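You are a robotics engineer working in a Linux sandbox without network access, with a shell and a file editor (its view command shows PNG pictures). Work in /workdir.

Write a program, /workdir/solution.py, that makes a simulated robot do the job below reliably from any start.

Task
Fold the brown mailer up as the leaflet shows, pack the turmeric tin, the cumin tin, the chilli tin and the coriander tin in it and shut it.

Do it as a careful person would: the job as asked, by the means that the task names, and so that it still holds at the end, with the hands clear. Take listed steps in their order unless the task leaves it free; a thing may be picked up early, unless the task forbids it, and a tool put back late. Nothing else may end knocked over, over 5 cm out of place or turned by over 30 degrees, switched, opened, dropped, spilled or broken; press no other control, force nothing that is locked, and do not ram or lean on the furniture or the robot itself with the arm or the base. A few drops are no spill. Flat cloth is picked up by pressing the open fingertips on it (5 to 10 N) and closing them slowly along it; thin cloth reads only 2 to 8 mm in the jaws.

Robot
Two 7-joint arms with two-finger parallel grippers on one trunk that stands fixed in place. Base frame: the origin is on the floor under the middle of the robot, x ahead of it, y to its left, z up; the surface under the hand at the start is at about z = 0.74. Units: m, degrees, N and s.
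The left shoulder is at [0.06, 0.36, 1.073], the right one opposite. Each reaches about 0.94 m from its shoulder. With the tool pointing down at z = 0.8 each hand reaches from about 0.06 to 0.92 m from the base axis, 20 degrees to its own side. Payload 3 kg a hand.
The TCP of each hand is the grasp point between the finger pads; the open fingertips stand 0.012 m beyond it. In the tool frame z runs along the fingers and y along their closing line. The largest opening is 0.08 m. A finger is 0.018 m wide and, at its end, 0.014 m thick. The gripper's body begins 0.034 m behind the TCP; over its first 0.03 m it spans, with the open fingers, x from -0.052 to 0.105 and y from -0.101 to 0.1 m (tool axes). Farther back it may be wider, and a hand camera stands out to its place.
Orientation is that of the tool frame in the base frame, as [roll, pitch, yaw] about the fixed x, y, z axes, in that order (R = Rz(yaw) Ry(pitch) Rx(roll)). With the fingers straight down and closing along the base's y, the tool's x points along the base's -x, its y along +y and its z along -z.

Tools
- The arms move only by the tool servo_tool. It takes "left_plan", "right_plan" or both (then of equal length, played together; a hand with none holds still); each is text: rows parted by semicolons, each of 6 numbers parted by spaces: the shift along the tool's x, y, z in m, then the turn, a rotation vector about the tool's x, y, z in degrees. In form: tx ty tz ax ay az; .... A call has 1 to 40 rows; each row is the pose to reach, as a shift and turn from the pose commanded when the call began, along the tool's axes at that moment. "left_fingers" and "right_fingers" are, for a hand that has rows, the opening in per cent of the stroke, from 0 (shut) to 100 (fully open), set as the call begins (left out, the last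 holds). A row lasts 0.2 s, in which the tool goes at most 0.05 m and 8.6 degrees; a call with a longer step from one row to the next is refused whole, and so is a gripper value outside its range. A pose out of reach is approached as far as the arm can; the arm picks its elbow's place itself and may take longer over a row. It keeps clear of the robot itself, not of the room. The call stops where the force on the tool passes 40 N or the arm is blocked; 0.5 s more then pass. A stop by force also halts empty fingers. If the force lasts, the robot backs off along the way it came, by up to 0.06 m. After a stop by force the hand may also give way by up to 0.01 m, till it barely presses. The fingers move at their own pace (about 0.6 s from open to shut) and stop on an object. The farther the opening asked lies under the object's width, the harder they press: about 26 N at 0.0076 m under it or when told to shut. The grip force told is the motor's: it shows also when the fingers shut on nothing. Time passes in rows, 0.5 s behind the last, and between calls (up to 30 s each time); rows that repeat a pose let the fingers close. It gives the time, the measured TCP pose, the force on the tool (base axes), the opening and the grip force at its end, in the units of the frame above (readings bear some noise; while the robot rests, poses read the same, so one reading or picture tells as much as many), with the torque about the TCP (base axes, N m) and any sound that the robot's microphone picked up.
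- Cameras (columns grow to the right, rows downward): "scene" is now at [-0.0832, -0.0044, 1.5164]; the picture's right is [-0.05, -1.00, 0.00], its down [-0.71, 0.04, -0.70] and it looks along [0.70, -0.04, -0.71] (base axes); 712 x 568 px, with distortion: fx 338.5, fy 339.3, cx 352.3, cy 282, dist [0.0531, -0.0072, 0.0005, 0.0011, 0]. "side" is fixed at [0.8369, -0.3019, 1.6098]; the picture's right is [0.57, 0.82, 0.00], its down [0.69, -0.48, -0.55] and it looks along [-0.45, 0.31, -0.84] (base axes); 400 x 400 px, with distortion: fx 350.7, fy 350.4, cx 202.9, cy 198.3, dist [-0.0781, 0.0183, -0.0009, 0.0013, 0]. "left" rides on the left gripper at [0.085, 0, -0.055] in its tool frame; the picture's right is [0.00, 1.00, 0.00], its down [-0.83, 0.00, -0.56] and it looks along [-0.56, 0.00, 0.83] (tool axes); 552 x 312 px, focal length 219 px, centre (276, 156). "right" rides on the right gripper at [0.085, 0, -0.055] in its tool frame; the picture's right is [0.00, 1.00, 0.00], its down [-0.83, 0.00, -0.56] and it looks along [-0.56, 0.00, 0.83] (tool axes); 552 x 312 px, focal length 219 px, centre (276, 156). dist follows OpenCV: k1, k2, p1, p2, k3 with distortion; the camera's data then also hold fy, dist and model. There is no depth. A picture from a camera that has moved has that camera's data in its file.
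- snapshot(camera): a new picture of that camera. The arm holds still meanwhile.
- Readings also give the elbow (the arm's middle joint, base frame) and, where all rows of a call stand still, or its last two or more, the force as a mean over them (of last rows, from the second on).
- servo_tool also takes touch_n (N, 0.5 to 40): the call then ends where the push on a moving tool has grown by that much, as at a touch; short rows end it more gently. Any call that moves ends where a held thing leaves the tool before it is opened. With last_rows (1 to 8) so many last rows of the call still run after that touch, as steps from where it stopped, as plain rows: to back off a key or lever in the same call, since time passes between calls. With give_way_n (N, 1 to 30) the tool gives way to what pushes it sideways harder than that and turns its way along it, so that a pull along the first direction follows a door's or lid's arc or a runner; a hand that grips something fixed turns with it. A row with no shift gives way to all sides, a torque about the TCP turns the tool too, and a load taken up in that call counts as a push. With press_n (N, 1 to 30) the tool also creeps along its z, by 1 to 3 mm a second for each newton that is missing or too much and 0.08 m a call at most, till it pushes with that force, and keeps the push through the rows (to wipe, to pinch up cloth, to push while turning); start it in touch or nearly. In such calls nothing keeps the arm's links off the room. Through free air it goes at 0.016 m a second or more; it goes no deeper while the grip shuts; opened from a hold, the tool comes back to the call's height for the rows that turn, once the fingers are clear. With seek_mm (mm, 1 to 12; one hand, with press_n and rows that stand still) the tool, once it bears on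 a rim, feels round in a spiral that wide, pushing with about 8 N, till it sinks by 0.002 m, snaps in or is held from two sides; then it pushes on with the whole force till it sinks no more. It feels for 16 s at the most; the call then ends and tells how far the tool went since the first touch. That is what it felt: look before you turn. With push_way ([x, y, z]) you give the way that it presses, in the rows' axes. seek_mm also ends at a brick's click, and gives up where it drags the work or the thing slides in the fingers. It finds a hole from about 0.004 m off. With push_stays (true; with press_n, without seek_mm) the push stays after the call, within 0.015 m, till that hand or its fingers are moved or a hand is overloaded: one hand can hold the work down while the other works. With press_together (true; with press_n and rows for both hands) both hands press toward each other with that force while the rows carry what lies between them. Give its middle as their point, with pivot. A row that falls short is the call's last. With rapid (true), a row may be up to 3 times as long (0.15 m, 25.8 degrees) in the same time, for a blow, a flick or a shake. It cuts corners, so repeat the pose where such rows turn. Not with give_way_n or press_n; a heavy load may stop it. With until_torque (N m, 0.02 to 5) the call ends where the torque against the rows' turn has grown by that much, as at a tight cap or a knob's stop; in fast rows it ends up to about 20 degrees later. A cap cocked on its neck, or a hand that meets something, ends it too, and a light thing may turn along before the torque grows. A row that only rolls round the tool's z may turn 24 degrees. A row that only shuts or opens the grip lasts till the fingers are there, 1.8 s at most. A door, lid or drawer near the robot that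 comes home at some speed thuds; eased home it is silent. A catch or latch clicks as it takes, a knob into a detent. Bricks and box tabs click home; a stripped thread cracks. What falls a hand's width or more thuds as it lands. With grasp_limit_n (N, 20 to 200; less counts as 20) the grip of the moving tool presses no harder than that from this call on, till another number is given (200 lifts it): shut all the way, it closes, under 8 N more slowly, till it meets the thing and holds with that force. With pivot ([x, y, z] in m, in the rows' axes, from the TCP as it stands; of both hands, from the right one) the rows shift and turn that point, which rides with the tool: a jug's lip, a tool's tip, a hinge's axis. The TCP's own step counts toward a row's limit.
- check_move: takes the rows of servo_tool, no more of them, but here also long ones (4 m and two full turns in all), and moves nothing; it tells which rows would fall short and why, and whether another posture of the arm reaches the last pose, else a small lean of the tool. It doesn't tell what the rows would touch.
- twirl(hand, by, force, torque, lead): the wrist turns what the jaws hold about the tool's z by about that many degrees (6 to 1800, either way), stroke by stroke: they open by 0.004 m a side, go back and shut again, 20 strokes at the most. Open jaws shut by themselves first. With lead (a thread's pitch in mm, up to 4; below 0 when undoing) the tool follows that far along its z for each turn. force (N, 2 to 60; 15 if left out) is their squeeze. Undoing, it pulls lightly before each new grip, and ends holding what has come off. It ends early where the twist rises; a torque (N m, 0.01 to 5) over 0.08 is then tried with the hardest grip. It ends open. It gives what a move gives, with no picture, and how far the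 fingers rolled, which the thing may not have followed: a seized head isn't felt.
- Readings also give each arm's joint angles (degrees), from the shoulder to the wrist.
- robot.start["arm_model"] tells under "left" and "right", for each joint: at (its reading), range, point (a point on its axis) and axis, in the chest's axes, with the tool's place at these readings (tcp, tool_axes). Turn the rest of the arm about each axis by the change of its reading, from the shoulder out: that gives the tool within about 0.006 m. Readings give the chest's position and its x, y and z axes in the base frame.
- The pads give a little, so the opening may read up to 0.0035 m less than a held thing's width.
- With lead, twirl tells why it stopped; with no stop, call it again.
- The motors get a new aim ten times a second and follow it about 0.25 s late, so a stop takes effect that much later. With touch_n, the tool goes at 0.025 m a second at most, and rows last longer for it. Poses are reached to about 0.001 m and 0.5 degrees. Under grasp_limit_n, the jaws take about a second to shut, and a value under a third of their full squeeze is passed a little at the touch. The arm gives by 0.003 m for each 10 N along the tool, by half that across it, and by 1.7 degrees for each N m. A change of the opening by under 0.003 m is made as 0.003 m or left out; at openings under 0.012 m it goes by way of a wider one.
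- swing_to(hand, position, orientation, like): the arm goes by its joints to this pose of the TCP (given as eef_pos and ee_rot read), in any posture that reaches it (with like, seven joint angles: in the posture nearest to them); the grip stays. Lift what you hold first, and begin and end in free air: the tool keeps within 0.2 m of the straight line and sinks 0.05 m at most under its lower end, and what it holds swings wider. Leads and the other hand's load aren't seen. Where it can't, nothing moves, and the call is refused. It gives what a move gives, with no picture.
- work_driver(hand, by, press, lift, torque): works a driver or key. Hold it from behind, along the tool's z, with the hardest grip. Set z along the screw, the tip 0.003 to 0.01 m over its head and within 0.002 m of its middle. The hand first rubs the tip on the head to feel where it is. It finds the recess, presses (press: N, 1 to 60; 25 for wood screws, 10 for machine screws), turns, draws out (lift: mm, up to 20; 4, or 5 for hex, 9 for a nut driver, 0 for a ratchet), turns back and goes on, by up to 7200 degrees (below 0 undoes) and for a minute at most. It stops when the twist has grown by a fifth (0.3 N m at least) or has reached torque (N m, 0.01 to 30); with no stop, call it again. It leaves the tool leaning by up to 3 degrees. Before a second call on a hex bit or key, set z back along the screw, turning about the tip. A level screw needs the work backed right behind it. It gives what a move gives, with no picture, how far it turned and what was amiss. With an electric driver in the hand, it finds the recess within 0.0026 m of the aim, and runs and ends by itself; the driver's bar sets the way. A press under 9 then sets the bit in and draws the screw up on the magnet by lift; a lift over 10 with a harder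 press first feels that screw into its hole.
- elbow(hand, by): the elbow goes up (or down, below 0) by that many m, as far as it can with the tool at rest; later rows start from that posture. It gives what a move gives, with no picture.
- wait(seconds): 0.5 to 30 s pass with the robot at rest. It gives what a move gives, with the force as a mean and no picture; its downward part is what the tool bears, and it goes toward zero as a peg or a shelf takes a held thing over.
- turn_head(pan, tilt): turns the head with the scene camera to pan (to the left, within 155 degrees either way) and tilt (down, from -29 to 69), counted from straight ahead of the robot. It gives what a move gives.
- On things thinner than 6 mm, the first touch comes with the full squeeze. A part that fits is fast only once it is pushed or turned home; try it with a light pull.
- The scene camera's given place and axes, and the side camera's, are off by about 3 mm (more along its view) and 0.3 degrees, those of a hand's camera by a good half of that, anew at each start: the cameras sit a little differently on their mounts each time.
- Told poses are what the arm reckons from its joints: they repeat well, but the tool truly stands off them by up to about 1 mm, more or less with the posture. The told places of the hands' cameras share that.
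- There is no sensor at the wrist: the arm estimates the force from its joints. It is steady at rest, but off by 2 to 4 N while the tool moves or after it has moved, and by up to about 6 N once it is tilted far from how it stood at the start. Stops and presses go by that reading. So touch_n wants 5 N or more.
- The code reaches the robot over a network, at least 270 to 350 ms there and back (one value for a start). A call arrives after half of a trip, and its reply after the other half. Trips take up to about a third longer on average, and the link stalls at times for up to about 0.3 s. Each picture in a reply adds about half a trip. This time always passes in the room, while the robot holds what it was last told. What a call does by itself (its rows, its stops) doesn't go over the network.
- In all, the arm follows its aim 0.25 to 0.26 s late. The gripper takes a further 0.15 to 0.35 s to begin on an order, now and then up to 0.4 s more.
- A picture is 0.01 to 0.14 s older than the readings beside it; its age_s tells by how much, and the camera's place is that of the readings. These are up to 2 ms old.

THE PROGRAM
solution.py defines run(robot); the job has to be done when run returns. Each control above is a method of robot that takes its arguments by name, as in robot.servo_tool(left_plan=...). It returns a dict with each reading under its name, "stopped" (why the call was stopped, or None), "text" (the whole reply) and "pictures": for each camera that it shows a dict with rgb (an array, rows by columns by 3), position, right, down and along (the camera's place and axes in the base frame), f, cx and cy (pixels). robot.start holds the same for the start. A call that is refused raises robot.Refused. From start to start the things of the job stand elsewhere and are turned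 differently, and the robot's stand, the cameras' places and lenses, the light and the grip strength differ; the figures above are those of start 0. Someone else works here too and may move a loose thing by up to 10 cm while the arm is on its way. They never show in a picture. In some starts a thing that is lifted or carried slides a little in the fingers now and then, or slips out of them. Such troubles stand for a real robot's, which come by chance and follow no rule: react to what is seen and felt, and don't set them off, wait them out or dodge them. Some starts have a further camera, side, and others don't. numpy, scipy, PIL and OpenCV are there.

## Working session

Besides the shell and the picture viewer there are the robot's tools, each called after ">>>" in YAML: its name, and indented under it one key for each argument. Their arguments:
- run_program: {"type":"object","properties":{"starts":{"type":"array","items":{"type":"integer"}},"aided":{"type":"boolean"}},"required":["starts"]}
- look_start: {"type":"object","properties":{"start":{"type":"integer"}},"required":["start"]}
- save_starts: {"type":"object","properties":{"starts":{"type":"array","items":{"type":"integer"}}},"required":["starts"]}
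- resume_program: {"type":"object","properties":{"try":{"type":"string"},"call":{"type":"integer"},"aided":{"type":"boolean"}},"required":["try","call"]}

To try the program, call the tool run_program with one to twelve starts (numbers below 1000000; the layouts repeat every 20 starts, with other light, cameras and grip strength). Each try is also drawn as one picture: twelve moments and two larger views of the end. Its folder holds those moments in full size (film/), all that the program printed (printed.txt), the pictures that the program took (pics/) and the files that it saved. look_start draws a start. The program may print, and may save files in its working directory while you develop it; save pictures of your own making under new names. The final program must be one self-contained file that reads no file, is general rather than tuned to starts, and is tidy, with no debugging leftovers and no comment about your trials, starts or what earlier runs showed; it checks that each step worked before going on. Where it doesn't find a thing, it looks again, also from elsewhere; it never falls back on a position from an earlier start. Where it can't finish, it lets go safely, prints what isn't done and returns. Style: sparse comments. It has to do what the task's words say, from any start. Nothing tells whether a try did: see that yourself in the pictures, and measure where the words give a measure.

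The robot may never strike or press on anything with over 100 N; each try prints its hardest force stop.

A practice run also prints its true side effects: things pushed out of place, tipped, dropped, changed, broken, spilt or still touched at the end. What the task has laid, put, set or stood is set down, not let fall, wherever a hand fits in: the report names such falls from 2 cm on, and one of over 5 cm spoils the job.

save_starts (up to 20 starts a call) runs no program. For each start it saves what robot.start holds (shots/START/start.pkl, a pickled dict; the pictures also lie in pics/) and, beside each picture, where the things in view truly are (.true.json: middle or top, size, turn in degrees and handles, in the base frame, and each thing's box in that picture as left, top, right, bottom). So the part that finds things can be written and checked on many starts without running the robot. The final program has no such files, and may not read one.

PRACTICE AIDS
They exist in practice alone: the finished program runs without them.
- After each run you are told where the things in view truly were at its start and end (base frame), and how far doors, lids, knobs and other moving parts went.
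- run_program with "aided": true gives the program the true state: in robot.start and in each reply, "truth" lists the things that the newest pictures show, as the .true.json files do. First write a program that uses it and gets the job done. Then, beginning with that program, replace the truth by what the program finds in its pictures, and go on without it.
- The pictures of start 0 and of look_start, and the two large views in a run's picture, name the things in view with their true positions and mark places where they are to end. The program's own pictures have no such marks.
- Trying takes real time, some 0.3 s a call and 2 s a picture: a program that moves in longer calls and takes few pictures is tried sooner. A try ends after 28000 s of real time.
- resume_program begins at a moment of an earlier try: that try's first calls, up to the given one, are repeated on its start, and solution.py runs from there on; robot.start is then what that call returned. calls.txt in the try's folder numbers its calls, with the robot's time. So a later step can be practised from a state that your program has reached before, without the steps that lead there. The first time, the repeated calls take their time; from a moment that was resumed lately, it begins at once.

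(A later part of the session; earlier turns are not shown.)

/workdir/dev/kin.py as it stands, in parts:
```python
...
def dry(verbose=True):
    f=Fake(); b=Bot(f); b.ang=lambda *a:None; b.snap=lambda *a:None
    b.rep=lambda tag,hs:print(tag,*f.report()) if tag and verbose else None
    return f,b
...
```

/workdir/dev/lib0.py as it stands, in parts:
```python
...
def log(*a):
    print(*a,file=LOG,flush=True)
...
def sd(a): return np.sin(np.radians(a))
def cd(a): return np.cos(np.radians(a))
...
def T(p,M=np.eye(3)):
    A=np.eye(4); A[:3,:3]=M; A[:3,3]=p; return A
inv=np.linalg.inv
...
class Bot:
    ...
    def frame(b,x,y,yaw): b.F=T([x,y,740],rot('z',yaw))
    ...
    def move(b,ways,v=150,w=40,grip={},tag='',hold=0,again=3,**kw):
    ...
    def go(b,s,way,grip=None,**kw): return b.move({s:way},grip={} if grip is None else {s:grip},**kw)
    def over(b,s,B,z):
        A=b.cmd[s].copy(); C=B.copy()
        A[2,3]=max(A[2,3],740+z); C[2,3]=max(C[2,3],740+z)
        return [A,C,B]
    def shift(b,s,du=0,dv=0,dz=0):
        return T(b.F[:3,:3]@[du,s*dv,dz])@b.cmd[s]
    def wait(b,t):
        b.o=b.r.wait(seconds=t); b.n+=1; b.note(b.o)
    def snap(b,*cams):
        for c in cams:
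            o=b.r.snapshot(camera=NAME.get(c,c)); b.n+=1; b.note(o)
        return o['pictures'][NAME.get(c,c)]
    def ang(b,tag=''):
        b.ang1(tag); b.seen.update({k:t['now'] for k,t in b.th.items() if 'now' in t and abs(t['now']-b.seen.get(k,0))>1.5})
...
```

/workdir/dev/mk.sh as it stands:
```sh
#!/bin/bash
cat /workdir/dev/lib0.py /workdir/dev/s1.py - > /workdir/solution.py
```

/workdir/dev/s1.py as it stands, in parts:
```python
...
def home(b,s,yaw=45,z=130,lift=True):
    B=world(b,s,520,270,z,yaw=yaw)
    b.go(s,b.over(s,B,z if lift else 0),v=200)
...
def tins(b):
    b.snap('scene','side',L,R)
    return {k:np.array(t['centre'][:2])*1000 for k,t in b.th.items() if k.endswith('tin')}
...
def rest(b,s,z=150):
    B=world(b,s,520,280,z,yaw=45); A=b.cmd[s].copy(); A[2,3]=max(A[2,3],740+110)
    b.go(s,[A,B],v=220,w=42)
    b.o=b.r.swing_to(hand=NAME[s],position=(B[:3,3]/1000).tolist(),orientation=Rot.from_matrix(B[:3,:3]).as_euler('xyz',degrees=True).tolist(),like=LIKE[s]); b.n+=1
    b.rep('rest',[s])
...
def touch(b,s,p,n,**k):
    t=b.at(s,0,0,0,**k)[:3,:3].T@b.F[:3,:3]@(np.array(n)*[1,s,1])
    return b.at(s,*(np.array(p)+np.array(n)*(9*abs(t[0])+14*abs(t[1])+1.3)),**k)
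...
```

```bash
cd /workdir
cat > dev/s2.py <<'E'
def tin_pose(b,s,p,z,yaw=0):
    F=b.F; b.frame(p[0],p[1],-s*yaw); B=b.at(s,0,0,z,back=-10); b.F=F; return B
def pack(b,k,row):
    P=tins(b); p=P[k]; s=1 if p[1]>0 else -1; others=[P[j] for j in P if j!=k]
    def room(yaw):
        d=np.array([sd(yaw)*s,cd(yaw)])
        return min([np.linalg.norm(p+k*d-o) for o in others for k in(-50,-35,35,50)]+[48])-abs(yaw-20)/30
    yaw=max(range(-60,121,15),key=room)
    b.go(s,b.over(s,tin_pose(b,s,p,34,yaw),80),grip=62,v=200)
    b.go(s,tin_pose(b,s,p,15.4,yaw),v=18)
    b.go(s,b.cmd[s],grip=0,hold=4,tag='tin')
    u=5 if row else -20
    def at(u,z): return b.at(s,u,30,z,back=-10)
    b.go(s,[b.shift(s,dz=75),b.at(s,-90,210,95,back=-10),at(-45,95),at(-15,85),at(-15 if row else u,50),at(u,36)],v=130)
    b.go(s,at(u,21),v=18); b.go(s,at(u,17.6),v=8,tag='set')
    b.go(s,b.cmd[s],grip=45,hold=3)
    b.go(s,at(u,36),v=40)
    if row:
        b.go(s,at(-28,36),grip=0,v=40,hold=2); b.go(s,at(-28,19),v=18); b.go(s,at(-4,19),v=25,tag='pushed')
    b.go(s,[at(-15,50),at(-25,90),b.at(s,-90,210,110,back=-10)],v=130); b.snap(s); b.ang()
    log([(k[:3],np.round((inv(b.F)@[*np.array(t['centre'])*1000,1])[:3]).astype(int).tolist()) for k,t in b.th.items() if k.endswith('tin')])
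UH,ZH=54.3,56.2
def take_tuck(b,s,v=-25):
    def at(z): return b.at(s,UH-1,v,z,yaw=90)
    b.go(s,[b.at(s,0,200,225,yaw=80),at(225)],grip=70,v=200)
    b.go(s,at(188),v=60); b.go(s,b.cmd[s],grip=0,hold=5,tag='tuck'); b.ang()
def wing_at(b,s,om,w,edge,d=34):
    return b.at(s,UH-1-d*sd(om)+1.3*cd(om),82.2+d*cd(om)+1.3*sd(om),122,out=75,yaw=90,tip=(0,-w/2-edge))
def roll_wing(b,s,top):
    B=wing_at(b,s,-20,60,14)
    b.go(s,[b.at(s,20,270,150,out=35,yaw=80),T(b.F[:3,:3]@[0,s*50,15])@B,B],grip=60,v=150,tag='w0')
    b.go(s,[wing_at(b,s,a,60,14) for a in range(0,61,15)],v=50,tag='w60'); b.ang()
    b.go(s,[wing_at(b,s,a,60,0) for a in(85,100,115)],v=50,tag='w115'); b.ang()
    for a in(130,145,top):
        w=34*sd(a)+4.5
        b.go(s,wing_at(b,s,a,w,0),grip=w,v=40,hold=1,tag=f'w{a}'); b.ang()
def pinch_wing(b,s):
    b.go(s,b.at(s,UH-2.3,52,122,out=75,yaw=90),grip=0,v=20,hold=5,tag='pinched'); b.ang()
def free_wing(b,s):
    b.go(s,wing_at(b,s,135,50,0),grip=50,v=40)
    b.go(s,[wing_at(b,s,110,50,0),wing_at(b,s,80,50,0),b.at(s,30,190,135,out=70,yaw=90),b.at(s,20,270,170,out=20,yaw=60)],v=120,tag='free'); b.ang()
def crease_tuck(b,s,v=-25,top=118):
    def at(a,edge,d=35): return b.at(s,UH-1-d*sd(a)+1.3*cd(a),v,ZH+104.5+d*cd(a)+1.3*sd(a),yaw=90,tip=(0,40+edge))
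    b.go(s,b.cmd[s],grip=80,hold=3)
    b.go(s,[at(a,0) for a in range(0,91,15)],v=50,tag='t90'); b.ang()
    b.go(s,[at(a,14,32) for a in np.linspace(95,top,3)],v=40,tag='ttop'); b.snap(-s); b.ang()
    b.go(s,[at(85,14,32),b.shift(s,dz=70)],v=100); b.ang()
def lid_at(b,s,a,r,v=45,**k):
    k=dict(out=12,**k)
    return touch(b,s,(UH-r*sd(a),v,ZH+r*cd(a)),(cd(a),0,sd(a)),**k)
def tuck_at(b,s,lam,tau,d,v=45):
    a=lam+tau
    return touch(b,s,(UH-104.5*sd(lam)-d*sd(a),v,ZH+104.5*cd(lam)+d*cd(a)),(cd(a),0,sd(a)),back=-40,out=15,yaw=30)
def shut(b,s,lam=57):
    b.go(s,[b.at(s,20,230,215,yaw=20),b.at(s,85,45,215,out=12),lid_at(b,s,-10,98)],grip=0,v=150)
    for lo,hi in((0,20),(25,35),(40,45),(50,lam)):
        b.go(s,[lid_at(b,s,a,98-a*.4) for a in np.linspace(lo,hi,3)],v=35,tag=f'l{hi}'); b.snap(-s); b.ang()
    B=tuck_at(b,-s,lam,45,32)
    b.go(-s,[b.at(-s,-110,220,140,back=-30,out=15,yaw=30),T([0,0,15])@B,B],grip=0,v=150)
    for lo,hi in((55,85),(90,108)):
        b.go(-s,[tuck_at(b,-s,lam,a,32) for a in np.linspace(lo,hi,4)],v=30,tag=f'k{hi}'); b.snap(s); b.ang()
    As=np.linspace(lam,70,5)[1:]
    b.move({s:[lid_at(b,s,a,98-a*.4) for a in As],-s:[tuck_at(b,-s,a,106,32-(a-lam)*1.3) for a in As]},v=25,tag='in'); b.snap(s); b.ang()
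    b.go(-s,[T([-25,0,10])@b.cmd[-s],b.at(-s,-110,220,140,back=-30,out=15,yaw=30)],v=120); b.snap(-s); b.ang()
    b.go(s,[lid_at(b,s,a,r) for a,r in((75,70),(80,72),(85,74),(89,76))],v=25,tag='l89'); b.snap(-s); b.ang()
    b.go(s,b.shift(s,dz=-7),v=6,tag='home'); b.ang(); b.wait(30); b.ang()
    b.go(s,b.shift(s,dz=12),v=15); b.ang('up'); b.go(s,b.shift(s,dz=70)); b.snap(s,'scene'); b.ang('up')
    b.wait(30); b.snap(-s,'side'); b.ang('later')
E
sed -i 's#/workdir/dev/s1.py#/workdir/dev/s1.py /workdir/dev/s2.py#' dev/mk.sh
cd dev; python3 - <<'E'
import sys; sys.path.insert(0,'.')
from card import *
exec(open('s1.py').read()); exec(open('s2.py').read())
for A in(L,R):
    print('A',A); f,b=dry(); b.frame(500,0,0); rest(b,L); rest(b,R)
    take_tuck(b,A); roll_wing(b,-A,160); pinch_wing(b,-A); print(f.q); crease_tuck(b,A); roll_wing(b,A,160); print(f.q); free_wing(b,A); free_wing(b,-A)
    rest(b,L); rest(b,R); shut(b,-A)
E
```

```text
A 1
rest arms (212, 'knob', 'bulge') stand 355 joint (30, 4, 'l') table (195, 'body') wall 93
rest arms (321, 'knob', 'body') stand 355 joint (30, 4, 'r') table (195, 'body') wall 79
tuck arms (129, 'knob', 'bulge') stand 356 joint (33, 4, 'l') table (210, 'body') wall 80
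w0 arms (111, 'box', 'box') stand 335 joint (30, 4, 'r') table (33, 'cam') wall 51
w60 arms (90, 'box', 'box') stand 339 joint (50, 4, 'r') table (33, 'cam') wall 68
w115 arms (67, 'box', 'box') stand 322 joint (47, 4, 'r') table (33, 'cam') wall 76
w130 arms (64, 'box', 'box') stand 315 joint (47, 4, 'r') table (33, 'cam') wall 87
w145 arms (60, 'box', 'box') stand 318 joint (48, 4, 'r') table (33, 'cam') wall 91
w160 arms (57, 'box', 'box') stand 321 joint (49, 4, 'r') table (33, 'cam') wall 93
pinched arms (58, 'box', 'box') stand 324 joint (49, 4, 'r') table (33, 'cam') wall 92
{1: array([-16.3,  40.6,  62.7, 106.7, -42.1,  59.7, -26.1]), -1: array([   2.8,   30.4,   12.3,  124.7,   93. ,   65.2, -154.1])}
t90 arms (58, 'box', 'box') stand 312 joint (54, 4, 'l') table (207, 'body') wall 92
ttop arms (53, 'body', 'box') stand 296 joint (52, 4, 'l') table (192, 'body') wall 92
w0 arms (62, 'body', 'box') stand 169 joint (0, 2, 'l') table (33, 'cam') wall 92
w60 arms (231, 'box', 'box') stand 168 joint (0, 2, 'l') table (33, 'cam') wall 92
w115 arms (199, 'box', 'box') stand 171 joint (1, 2, 'l') table (33, 'cam') wall 92
w130 arms (192, 'box', 'box') stand 178 joint (2, 2, 'l') table (33, 'cam') wall 92
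w145 arms (186, 'box', 'box') stand 181 joint (2, 2, 'l') table (33, 'cam') wall 92
w160 arms (181, 'box', 'box') stand 182 joint (2, 2, 'l') table (33, 'cam') wall 92
{1: array([-61.8,  97.1,  68.7, 130.7, -34.1,  17.8, -79.5]), -1: array([   2.8,   30.4,   12.3,  124.7,   93. ,   65.2, -154.1])}
free arms (185, 'box', 'box') stand 172 joint (2, 2, 'l') table (33, 'cam') wall 92
free arms (350, 'box', 'box') stand 313 joint (31, 4, 'r') table (33, 'cam') wall 49
rest arms (411, 'bulge', 'bulge') stand 355 joint (31, 4, 'l') table (195, 'body') wall 72
rest arms (383, 'knob', 'bulge') stand 355 joint (30, 4, 'r') table (195, 'body') wall 72
l20 arms (173, 'body', 'body') stand 342 joint (31, 4, 'r') table (172, 'body') wall 81
l35 arms (167, 'body', 'body') stand 318 joint (43, 4, 'r') table (158, 'body') wall 112
l45 arms (165, 'body', 'body') stand 304 joint (41, 4, 'r') table (147, 'body') wall 112
l57 arms (165, 'body', 'body') stand 287 joint (40, 4, 'r') table (132, 'body') wall 112
k85 arms (23, 'body', 'cam') stand 176 joint (3, 7, 'l') table (68, 'cam') wall 112
k108 arms (34, 'body', 'cam') stand 177 joint (3, 7, 'l') table (61, 'cam') wall 112
in arms (28, 'body', 'cam') stand 172 joint (2, 7, 'l') table (54, 'cam') wall 112
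l89 arms (32, 'body', 'cam') stand 154 joint (0, 7, 'l') table (59, 'cam') wall 112
home arms (153, 'body', 'bulge') stand 246 joint (38, 4, 'r') table (82, 'body') wall 112
A -1
rest arms (212, 'knob', 'bulge') stand 355 joint (30, 4, 'l') table (195, 'body') wall 93
rest arms (321, 'knob', 'body') stand 355 joint (30, 4, 'r') table (195, 'body') wall 79
tuck arms (146, 'bulge', 'bulge') stand 356 joint (31, 4, 'r') table (210, 'body') wall 81
w0 arms (111, 'box', 'box') stand 161 joint (-2, 2, 'l') table (33, 'cam') wall 112
w60 arms (90, 'box', 'box') stand 161 joint (-2, 2, 'l') table (33, 'cam') wall 112
w115 arms (67, 'box', 'box') stand 163 joint (0, 2, 'l') table (33, 'cam') wall 112
w130 arms (64, 'box', 'box') stand 171 joint (1, 2, 'l') table (33, 'cam') wall 112
w145 arms (60, 'box', 'box') stand 174 joint (1, 2, 'l') table (33, 'cam') wall 112
w160 arms (57, 'box', 'box') stand 175 joint (1, 2, 'l') table (33, 'cam') wall 112
pinched arms (58, 'box', 'box') stand 175 joint (1, 2, 'l') table (33, 'cam') wall 112
{1: array([-62.1,  98.4,  69. , 129.9, -36.6,  19. , -77.8]), -1: array([ 28.4,  22. ,  10.3, 109.2,  -5.1,  49.3, -48.7])}
t90 arms (58, 'box', 'box') stand 312 joint (51, 4, 'r') table (207, 'body') wall 112
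ttop arms (53, 'box', 'body') stand 296 joint (49, 4, 'r') table (192, 'body') wall 112
w0 arms (62, 'box', 'body') stand 306 joint (31, 4, 'r') table (33, 'cam') wall 55
w60 arms (231, 'box', 'box') stand 339 joint (50, 4, 'r') table (33, 'cam') wall 72
w115 arms (199, 'box', 'box') stand 322 joint (47, 4, 'r') table (33, 'cam') wall 80
w130 arms (192, 'box', 'box') stand 315 joint (47, 4, 'r') table (33, 'cam') wall 91
w145 arms (186, 'box', 'box') stand 318 joint (48, 4, 'r') table (33, 'cam') wall 95
w160 arms (181, 'box', 'box') stand 321 joint (49, 4, 'r') table (33, 'cam') wall 97
{1: array([-62.1,  98.4,  69. , 129.9, -36.6,  19. , -77.8]), -1: array([   4.5,   29.9,   10.7,  125.3,   93.9,   65.8, -154.4])}
free arms (185, 'box', 'box') stand 313 joint (31, 4, 'r') table (33, 'cam') wall 49
free arms (350, 'box', 'box') stand 165 joint (0, 2, 'l') table (33, 'cam') wall 72
rest arms (415, 'bulge', 'bulge') stand 355 joint (31, 4, 'l') table (195, 'body') wall 72
rest arms (382, 'knob', 'bulge') stand 355 joint (30, 4, 'r') table (195, 'body') wall 72
l20 arms (173, 'body', 'body') stand 342 joint (33, 4, 'l') table (172, 'body') wall 80
l35 arms (167, 'body', 'body') stand 318 joint (43, 4, 'l') table (158, 'body') wall 80
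l45 arms (165, 'body', 'body') stand 304 joint (42, 4, 'l') table (147, 'body') wall 80
l57 arms (165, 'body', 'body') stand 287 joint (41, 4, 'l') table (132, 'body') wall 80
k85 arms (23, 'cam', 'body') stand 135 joint (-6, 4, 'r') table (68, 'cam') wall 48
k108 arms (34, 'cam', 'body') stand 131 joint (-1, 6, 'r') table (61, 'cam') wall 112
in arms (28, 'cam', 'body') stand 122 joint (-2, 6, 'r') table (54, 'cam') wall 112
l89 arms (32, 'cam', 'body') stand 123 joint (-6, 4, 'r') table (59, 'cam') wall 59
home arms (174, 'body', 'body') stand 246 joint (39, 4, 'l') table (82, 'body') wall 59
```

```bash
cd /workdir; ls dev; cat dev/lib0.py; cat dev/mk.sh dev/lg.sh dev/last.sh
```

```text
card.py
d1.py
d2.py
e1.py
grid.py
kin.py
last.sh
lg.sh
lib0.py
mk.sh
s1.py
s2.py
show.py
util.py
import numpy as np, json
from scipy.spatial.transform import Rotation as Rot
LOG=open('log.txt','w')
def log(*a):
    print(*a,file=LOG,flush=True)
np.set_printoptions(precision=1,suppress=True,linewidth=200)
def rot(ax,deg): return Rot.from_euler(ax,deg,degrees=True).as_matrix()
def sd(a): return np.sin(np.radians(a))
def cd(a): return np.cos(np.radians(a))
DOWN=rot('y',180); L,R=1,-1; NAME={1:'left',-1:'right'}; TIP=12.4
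def T(p,M=np.eye(3)):
    A=np.eye(4); A[:3,:3]=M; A[:3,3]=p; return A
inv=np.linalg.inv
def gap(A,B):
    D=inv(A)@B
    return np.linalg.norm(D[:3,3]),np.degrees(Rot.from_matrix(D[:3,:3]).magnitude())
def split(s,A):
    M=A[:3,:3]@DOWN.T
    w=np.cross([0,0,1],M[:,2]); n=np.linalg.norm(w); w=w*np.arctan2(n,M[2,2])/max(n,1e-9)
    Z=Rot.from_rotvec(-w).as_matrix()@M
    yaw=(-s*np.degrees(np.arctan2(Z[1,0],Z[0,0]))+130)%360-130
    return np.r_[A[:3,3],w[:2],yaw]
def join(s,q):
    return T(q[:3],Rot.from_rotvec([q[3],q[4],0]).as_matrix()@rot('z',-s*q[5])@DOWN)
class Halt(Exception): pass
class Bot:
    def __init__(b,robot):
        b.r=robot; b.o=robot.start; b.cmd={s:b.pose(s) for s in(L,R)}; b.F=T([0,0,740]); b.th={}; b.note(b.o); b.n=0; b.strict=True; b.heard=''; b.seen={}
    def note(b,o):
        b.last={t['name'].replace('brown mailer','').strip():t for t in o.get('truth',[])}; b.th.update(b.last)
    def pose(b,s):
        return T(np.array(b.o[NAME[s]+'_eef_pos'])*1000,Rot.from_euler('xyz',b.o[NAME[s]+'_ee_rot'],degrees=True).as_matrix())
    def frame(b,x,y,yaw): b.F=T([x,y,740],rot('z',yaw))
    def at(b,s,u,v,z,out=0,back=0,yaw=0,tip=(0,0)):
        M=rot('x',-s*out)@rot('y',back)@rot('z',-s*yaw)@DOWN
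        return b.F@T(np.array([u,s*v,z])-M@[tip[0],s*tip[1],TIP],M)
    def width(b,s): return b.o[NAME[s]+'_width']*1000
    def force(b,s): return b.F[:3,:3].T@b.o[NAME[s]+'_force']
    def rep(b,tag,hs):
        txt=f'[{b.n}] {tag} t={b.o["time"]:.0f}'
        for s in hs:
            e=b.F[:3,:3].T@(b.pose(s)-b.cmd[s])[:3,3]; a=gap(b.pose(s),b.cmd[s])[1]
            txt+=f' {NAME[s][0]} F{np.round(b.force(s)).astype(int)} w{b.width(s):.1f}'+(f' ERR{e} {a:.1f}' if np.linalg.norm(e[:2])>2.5 or abs(e[2])>7 or a>2 else '')
        snd={k:v for k,v in b.o.items() if 'sound' in k or 'heard' in k}
        if tag or (b.o['stopped'] and 'held thing' not in b.o['stopped']) or snd: log(txt,(b.o['stopped'] or '')[:70],snd or '')
    def rows(b,s,way,v,w):
        out=[];A=b.cmd[s]
        for B in way:
            p,q=split(s,A),split(s,B)
            a=abs(p[5]-q[5])+np.degrees(np.linalg.norm(p[3:5]-q[3:5]))
            n=max(1,int(np.ceil(max(np.linalg.norm(p[:3]-q[:3])/(v*.2),a/(w*.2))-1e-6)))
            out+=[join(s,p+(q-p)*(i+1)/n) for i in range(n)]; A=B
        return out
    def move(b,ways,v=150,w=40,grip={},tag='',hold=0,again=3,**kw):
        ways={s:(x if isinstance(x,list) else [x]) for s,x in ways.items()}
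        for s in grip: ways.setdefault(s,[b.cmd[s]])
        Q={s:b.rows(s,x,v,w) for s,x in ways.items()}
        n=max(map(len,Q.values()))+hold
        for s in Q: Q[s]+=[Q[s][-1]]*(n-len(Q[s]))
        for i in range(0,n,40):
            a=dict(kw)
            for s in Q:
                D=[inv(b.cmd[s])@B for B in Q[s][i:i+40]]
                a[NAME[s]+'_plan']='; '.join(' '.join(f'{x:.5f}' for x in [*d[:3,3]/1000,*Rot.from_matrix(d[:3,:3]).as_rotvec(degrees=True)]) for d in D)
            for s in grip: a[NAME[s]+'_fingers']=grip[s]/0.8
            b.o=b.r.servo_tool(**a); b.heard+=str(b.o.get('heard') or ''); b.n+=1; b.note(b.o)
            for s in Q: b.cmd[s]=Q[s][i:i+40][-1]
            if i+40>=n or b.o['stopped']: b.rep(tag,Q)
            short=[s for s in Q if NAME[s]+' hand out of reach' in b.o['text']]
            if 'held thing left' in (b.o['stopped'] or '') and not short and again:
                for s in Q: b.cmd[s]=b.pose(s)
                k=min(range(i,min(n,i+40)),key=lambda j:sum(gap(Q[s][j],b.cmd[s])[0] for s in Q))
                return b.move({s:Q[s][k:] for s in Q},v=v,w=w,grip=grip,tag=tag,again=again-1,**kw)
            if b.o['stopped'] or short:
                log('   !!',[l[:150] for l in b.o['text'].split('\n') if not l.startswith(('time','left','right','chest','head','stop'))])
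                for s in (L,R) if b.o['stopped'] else short: b.cmd[s]=b.pose(s)
                if b.strict: raise Halt()
                return False
        return True
    def go(b,s,way,grip=None,**kw): return b.move({s:way},grip={} if grip is None else {s:grip},**kw)
    def over(b,s,B,z):
        A=b.cmd[s].copy(); C=B.copy()
        A[2,3]=max(A[2,3],740+z); C[2,3]=max(C[2,3],740+z)
        return [A,C,B]
    def shift(b,s,du=0,dv=0,dz=0):
        return T(b.F[:3,:3]@[du,s*dv,dz])@b.cmd[s]
    def wait(b,t):
        b.o=b.r.wait(seconds=t); b.n+=1; b.note(b.o)
    def snap(b,*cams):
        for c in cams:
            o=b.r.snapshot(camera=NAME.get(c,c)); b.n+=1; b.note(o)
        return o['pictures'][NAME.get(c,c)]
    def ang(b,tag=''):
        b.ang1(tag); b.seen.update({k:t['now'] for k,t in b.th.items() if 'now' in t and abs(t['now']-b.seen.get(k,0))>1.5})
    def ang1(b,tag=''):
        t=b.th['']; p=inv(b.F)@[*np.array(t['centre'])*1000,1]
        log('     ',tag,'at',np.round(p[:3]).astype(int),'yaw',round(t['yaw']+90-np.degrees(np.arctan2(b.F[1,0],b.F[0,0]))),'tilt',t['tilt'],' '.join((''.join(w[0] for w in k.split()) if ' ' in k else k)+f'={t["now"]:.0f}'+('' if k in b.last else '?') for k,t in sorted(b.th.items()) if abs(t.get('now',0))>2.4 and (abs(t['now']-b.seen.get(k,0))>1.5 or tag)))
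PIV={'':(0,0),'left outer wall':(0,93),'right outer wall':(0,-93),'front wall':(-54,0),'back wall':(54,0)}
def locate(b,*cams):
    b.th={}; b.snap(*(cams or ['side']))
    ks=[k for k in PIV if k in b.th]; t=b.th['']
    a=np.array([PIV[k] for k in ks])@[1,1j]; c=np.array([b.th[k].get('pivot',t['centre'])[:2] for k in ks])@[1000,1000j]
    w=t['yaw']+90
    if len(ks)>2: w=np.clip(np.degrees(np.angle(((c-c.mean())*(a-a.mean()).conj()).sum())),w-.5,w+.5)
    p=c.mean()-np.exp(1j*np.radians(w))*a.mean()
    b.frame(p.real,p.imag,w); log('frame',round(p.real,1),round(p.imag,1),round(w,1)); b.ang()

def run(robot):
    b=Bot(robot)
    try: main(b)
    except Halt: log('HALT'); b.snap('scene','side')
#!/bin/bash
cat /workdir/dev/lib0.py /workdir/dev/s1.py /workdir/dev/s2.py - > /workdir/solution.py
#!/bin/bash
for d in $(ls -d /workdir/runs/*/ | tail -${1:-1}); do echo "== $(basename $d)"; cut -c1-330 $d/log.txt | sed 's/  */ /g; s/\[ /[/g; s/ tf=2?*//; s/ tilt 0//' | awk '{ if ($0 ~ /^ at/) printf "%s", " |" substr($0,4); else printf "\n%s",$0 } END{print ""}'; done
#!/bin/bash
# last N pictures of the last run, full frames
python3 - "$@" <<'P'
import glob,cv2,numpy as np,sys,os
r=max(glob.glob('/workdir/runs/*'),key=os.path.getmtime)
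a=sys.argv[1:]; n=int(a[0]); fs=sorted(glob.glob(r+'/pics/*.png'))
if a[1:]: fs=[f for f in fs if any(k in os.path.basename(f) for k in a[1:])]
ims=[]
for f in fs[-n:]:
    im=cv2.imread(f)
    if 'scene' in f: im=im[170:430,180:540]
    elif 'side' not in f: im=im[::-1,::-1]
    im=cv2.resize(im,(int(im.shape[1]*330/im.shape[0]),330),interpolation=cv2.INTER_CUBIC); cv2.putText(im,os.path.basename(f)[:-4],(3,14),0,0.5,(0,0,255),1); ims.append(im)
rows=[[]]
for im in ims:
    if sum(i.shape[1] for i in rows[-1])+im.shape[1]>1760: rows.append([])
    rows[-1].append(im)
rows=[np.hstack(x) for x in rows]; W=max(x.shape[1] for x in rows)
cv2.imwrite('/workdir/pics/a.png',np.vstack([np.pad(x,((0,0),(0,W-x.shape[1]),(0,0))) for x in rows]))
P
```

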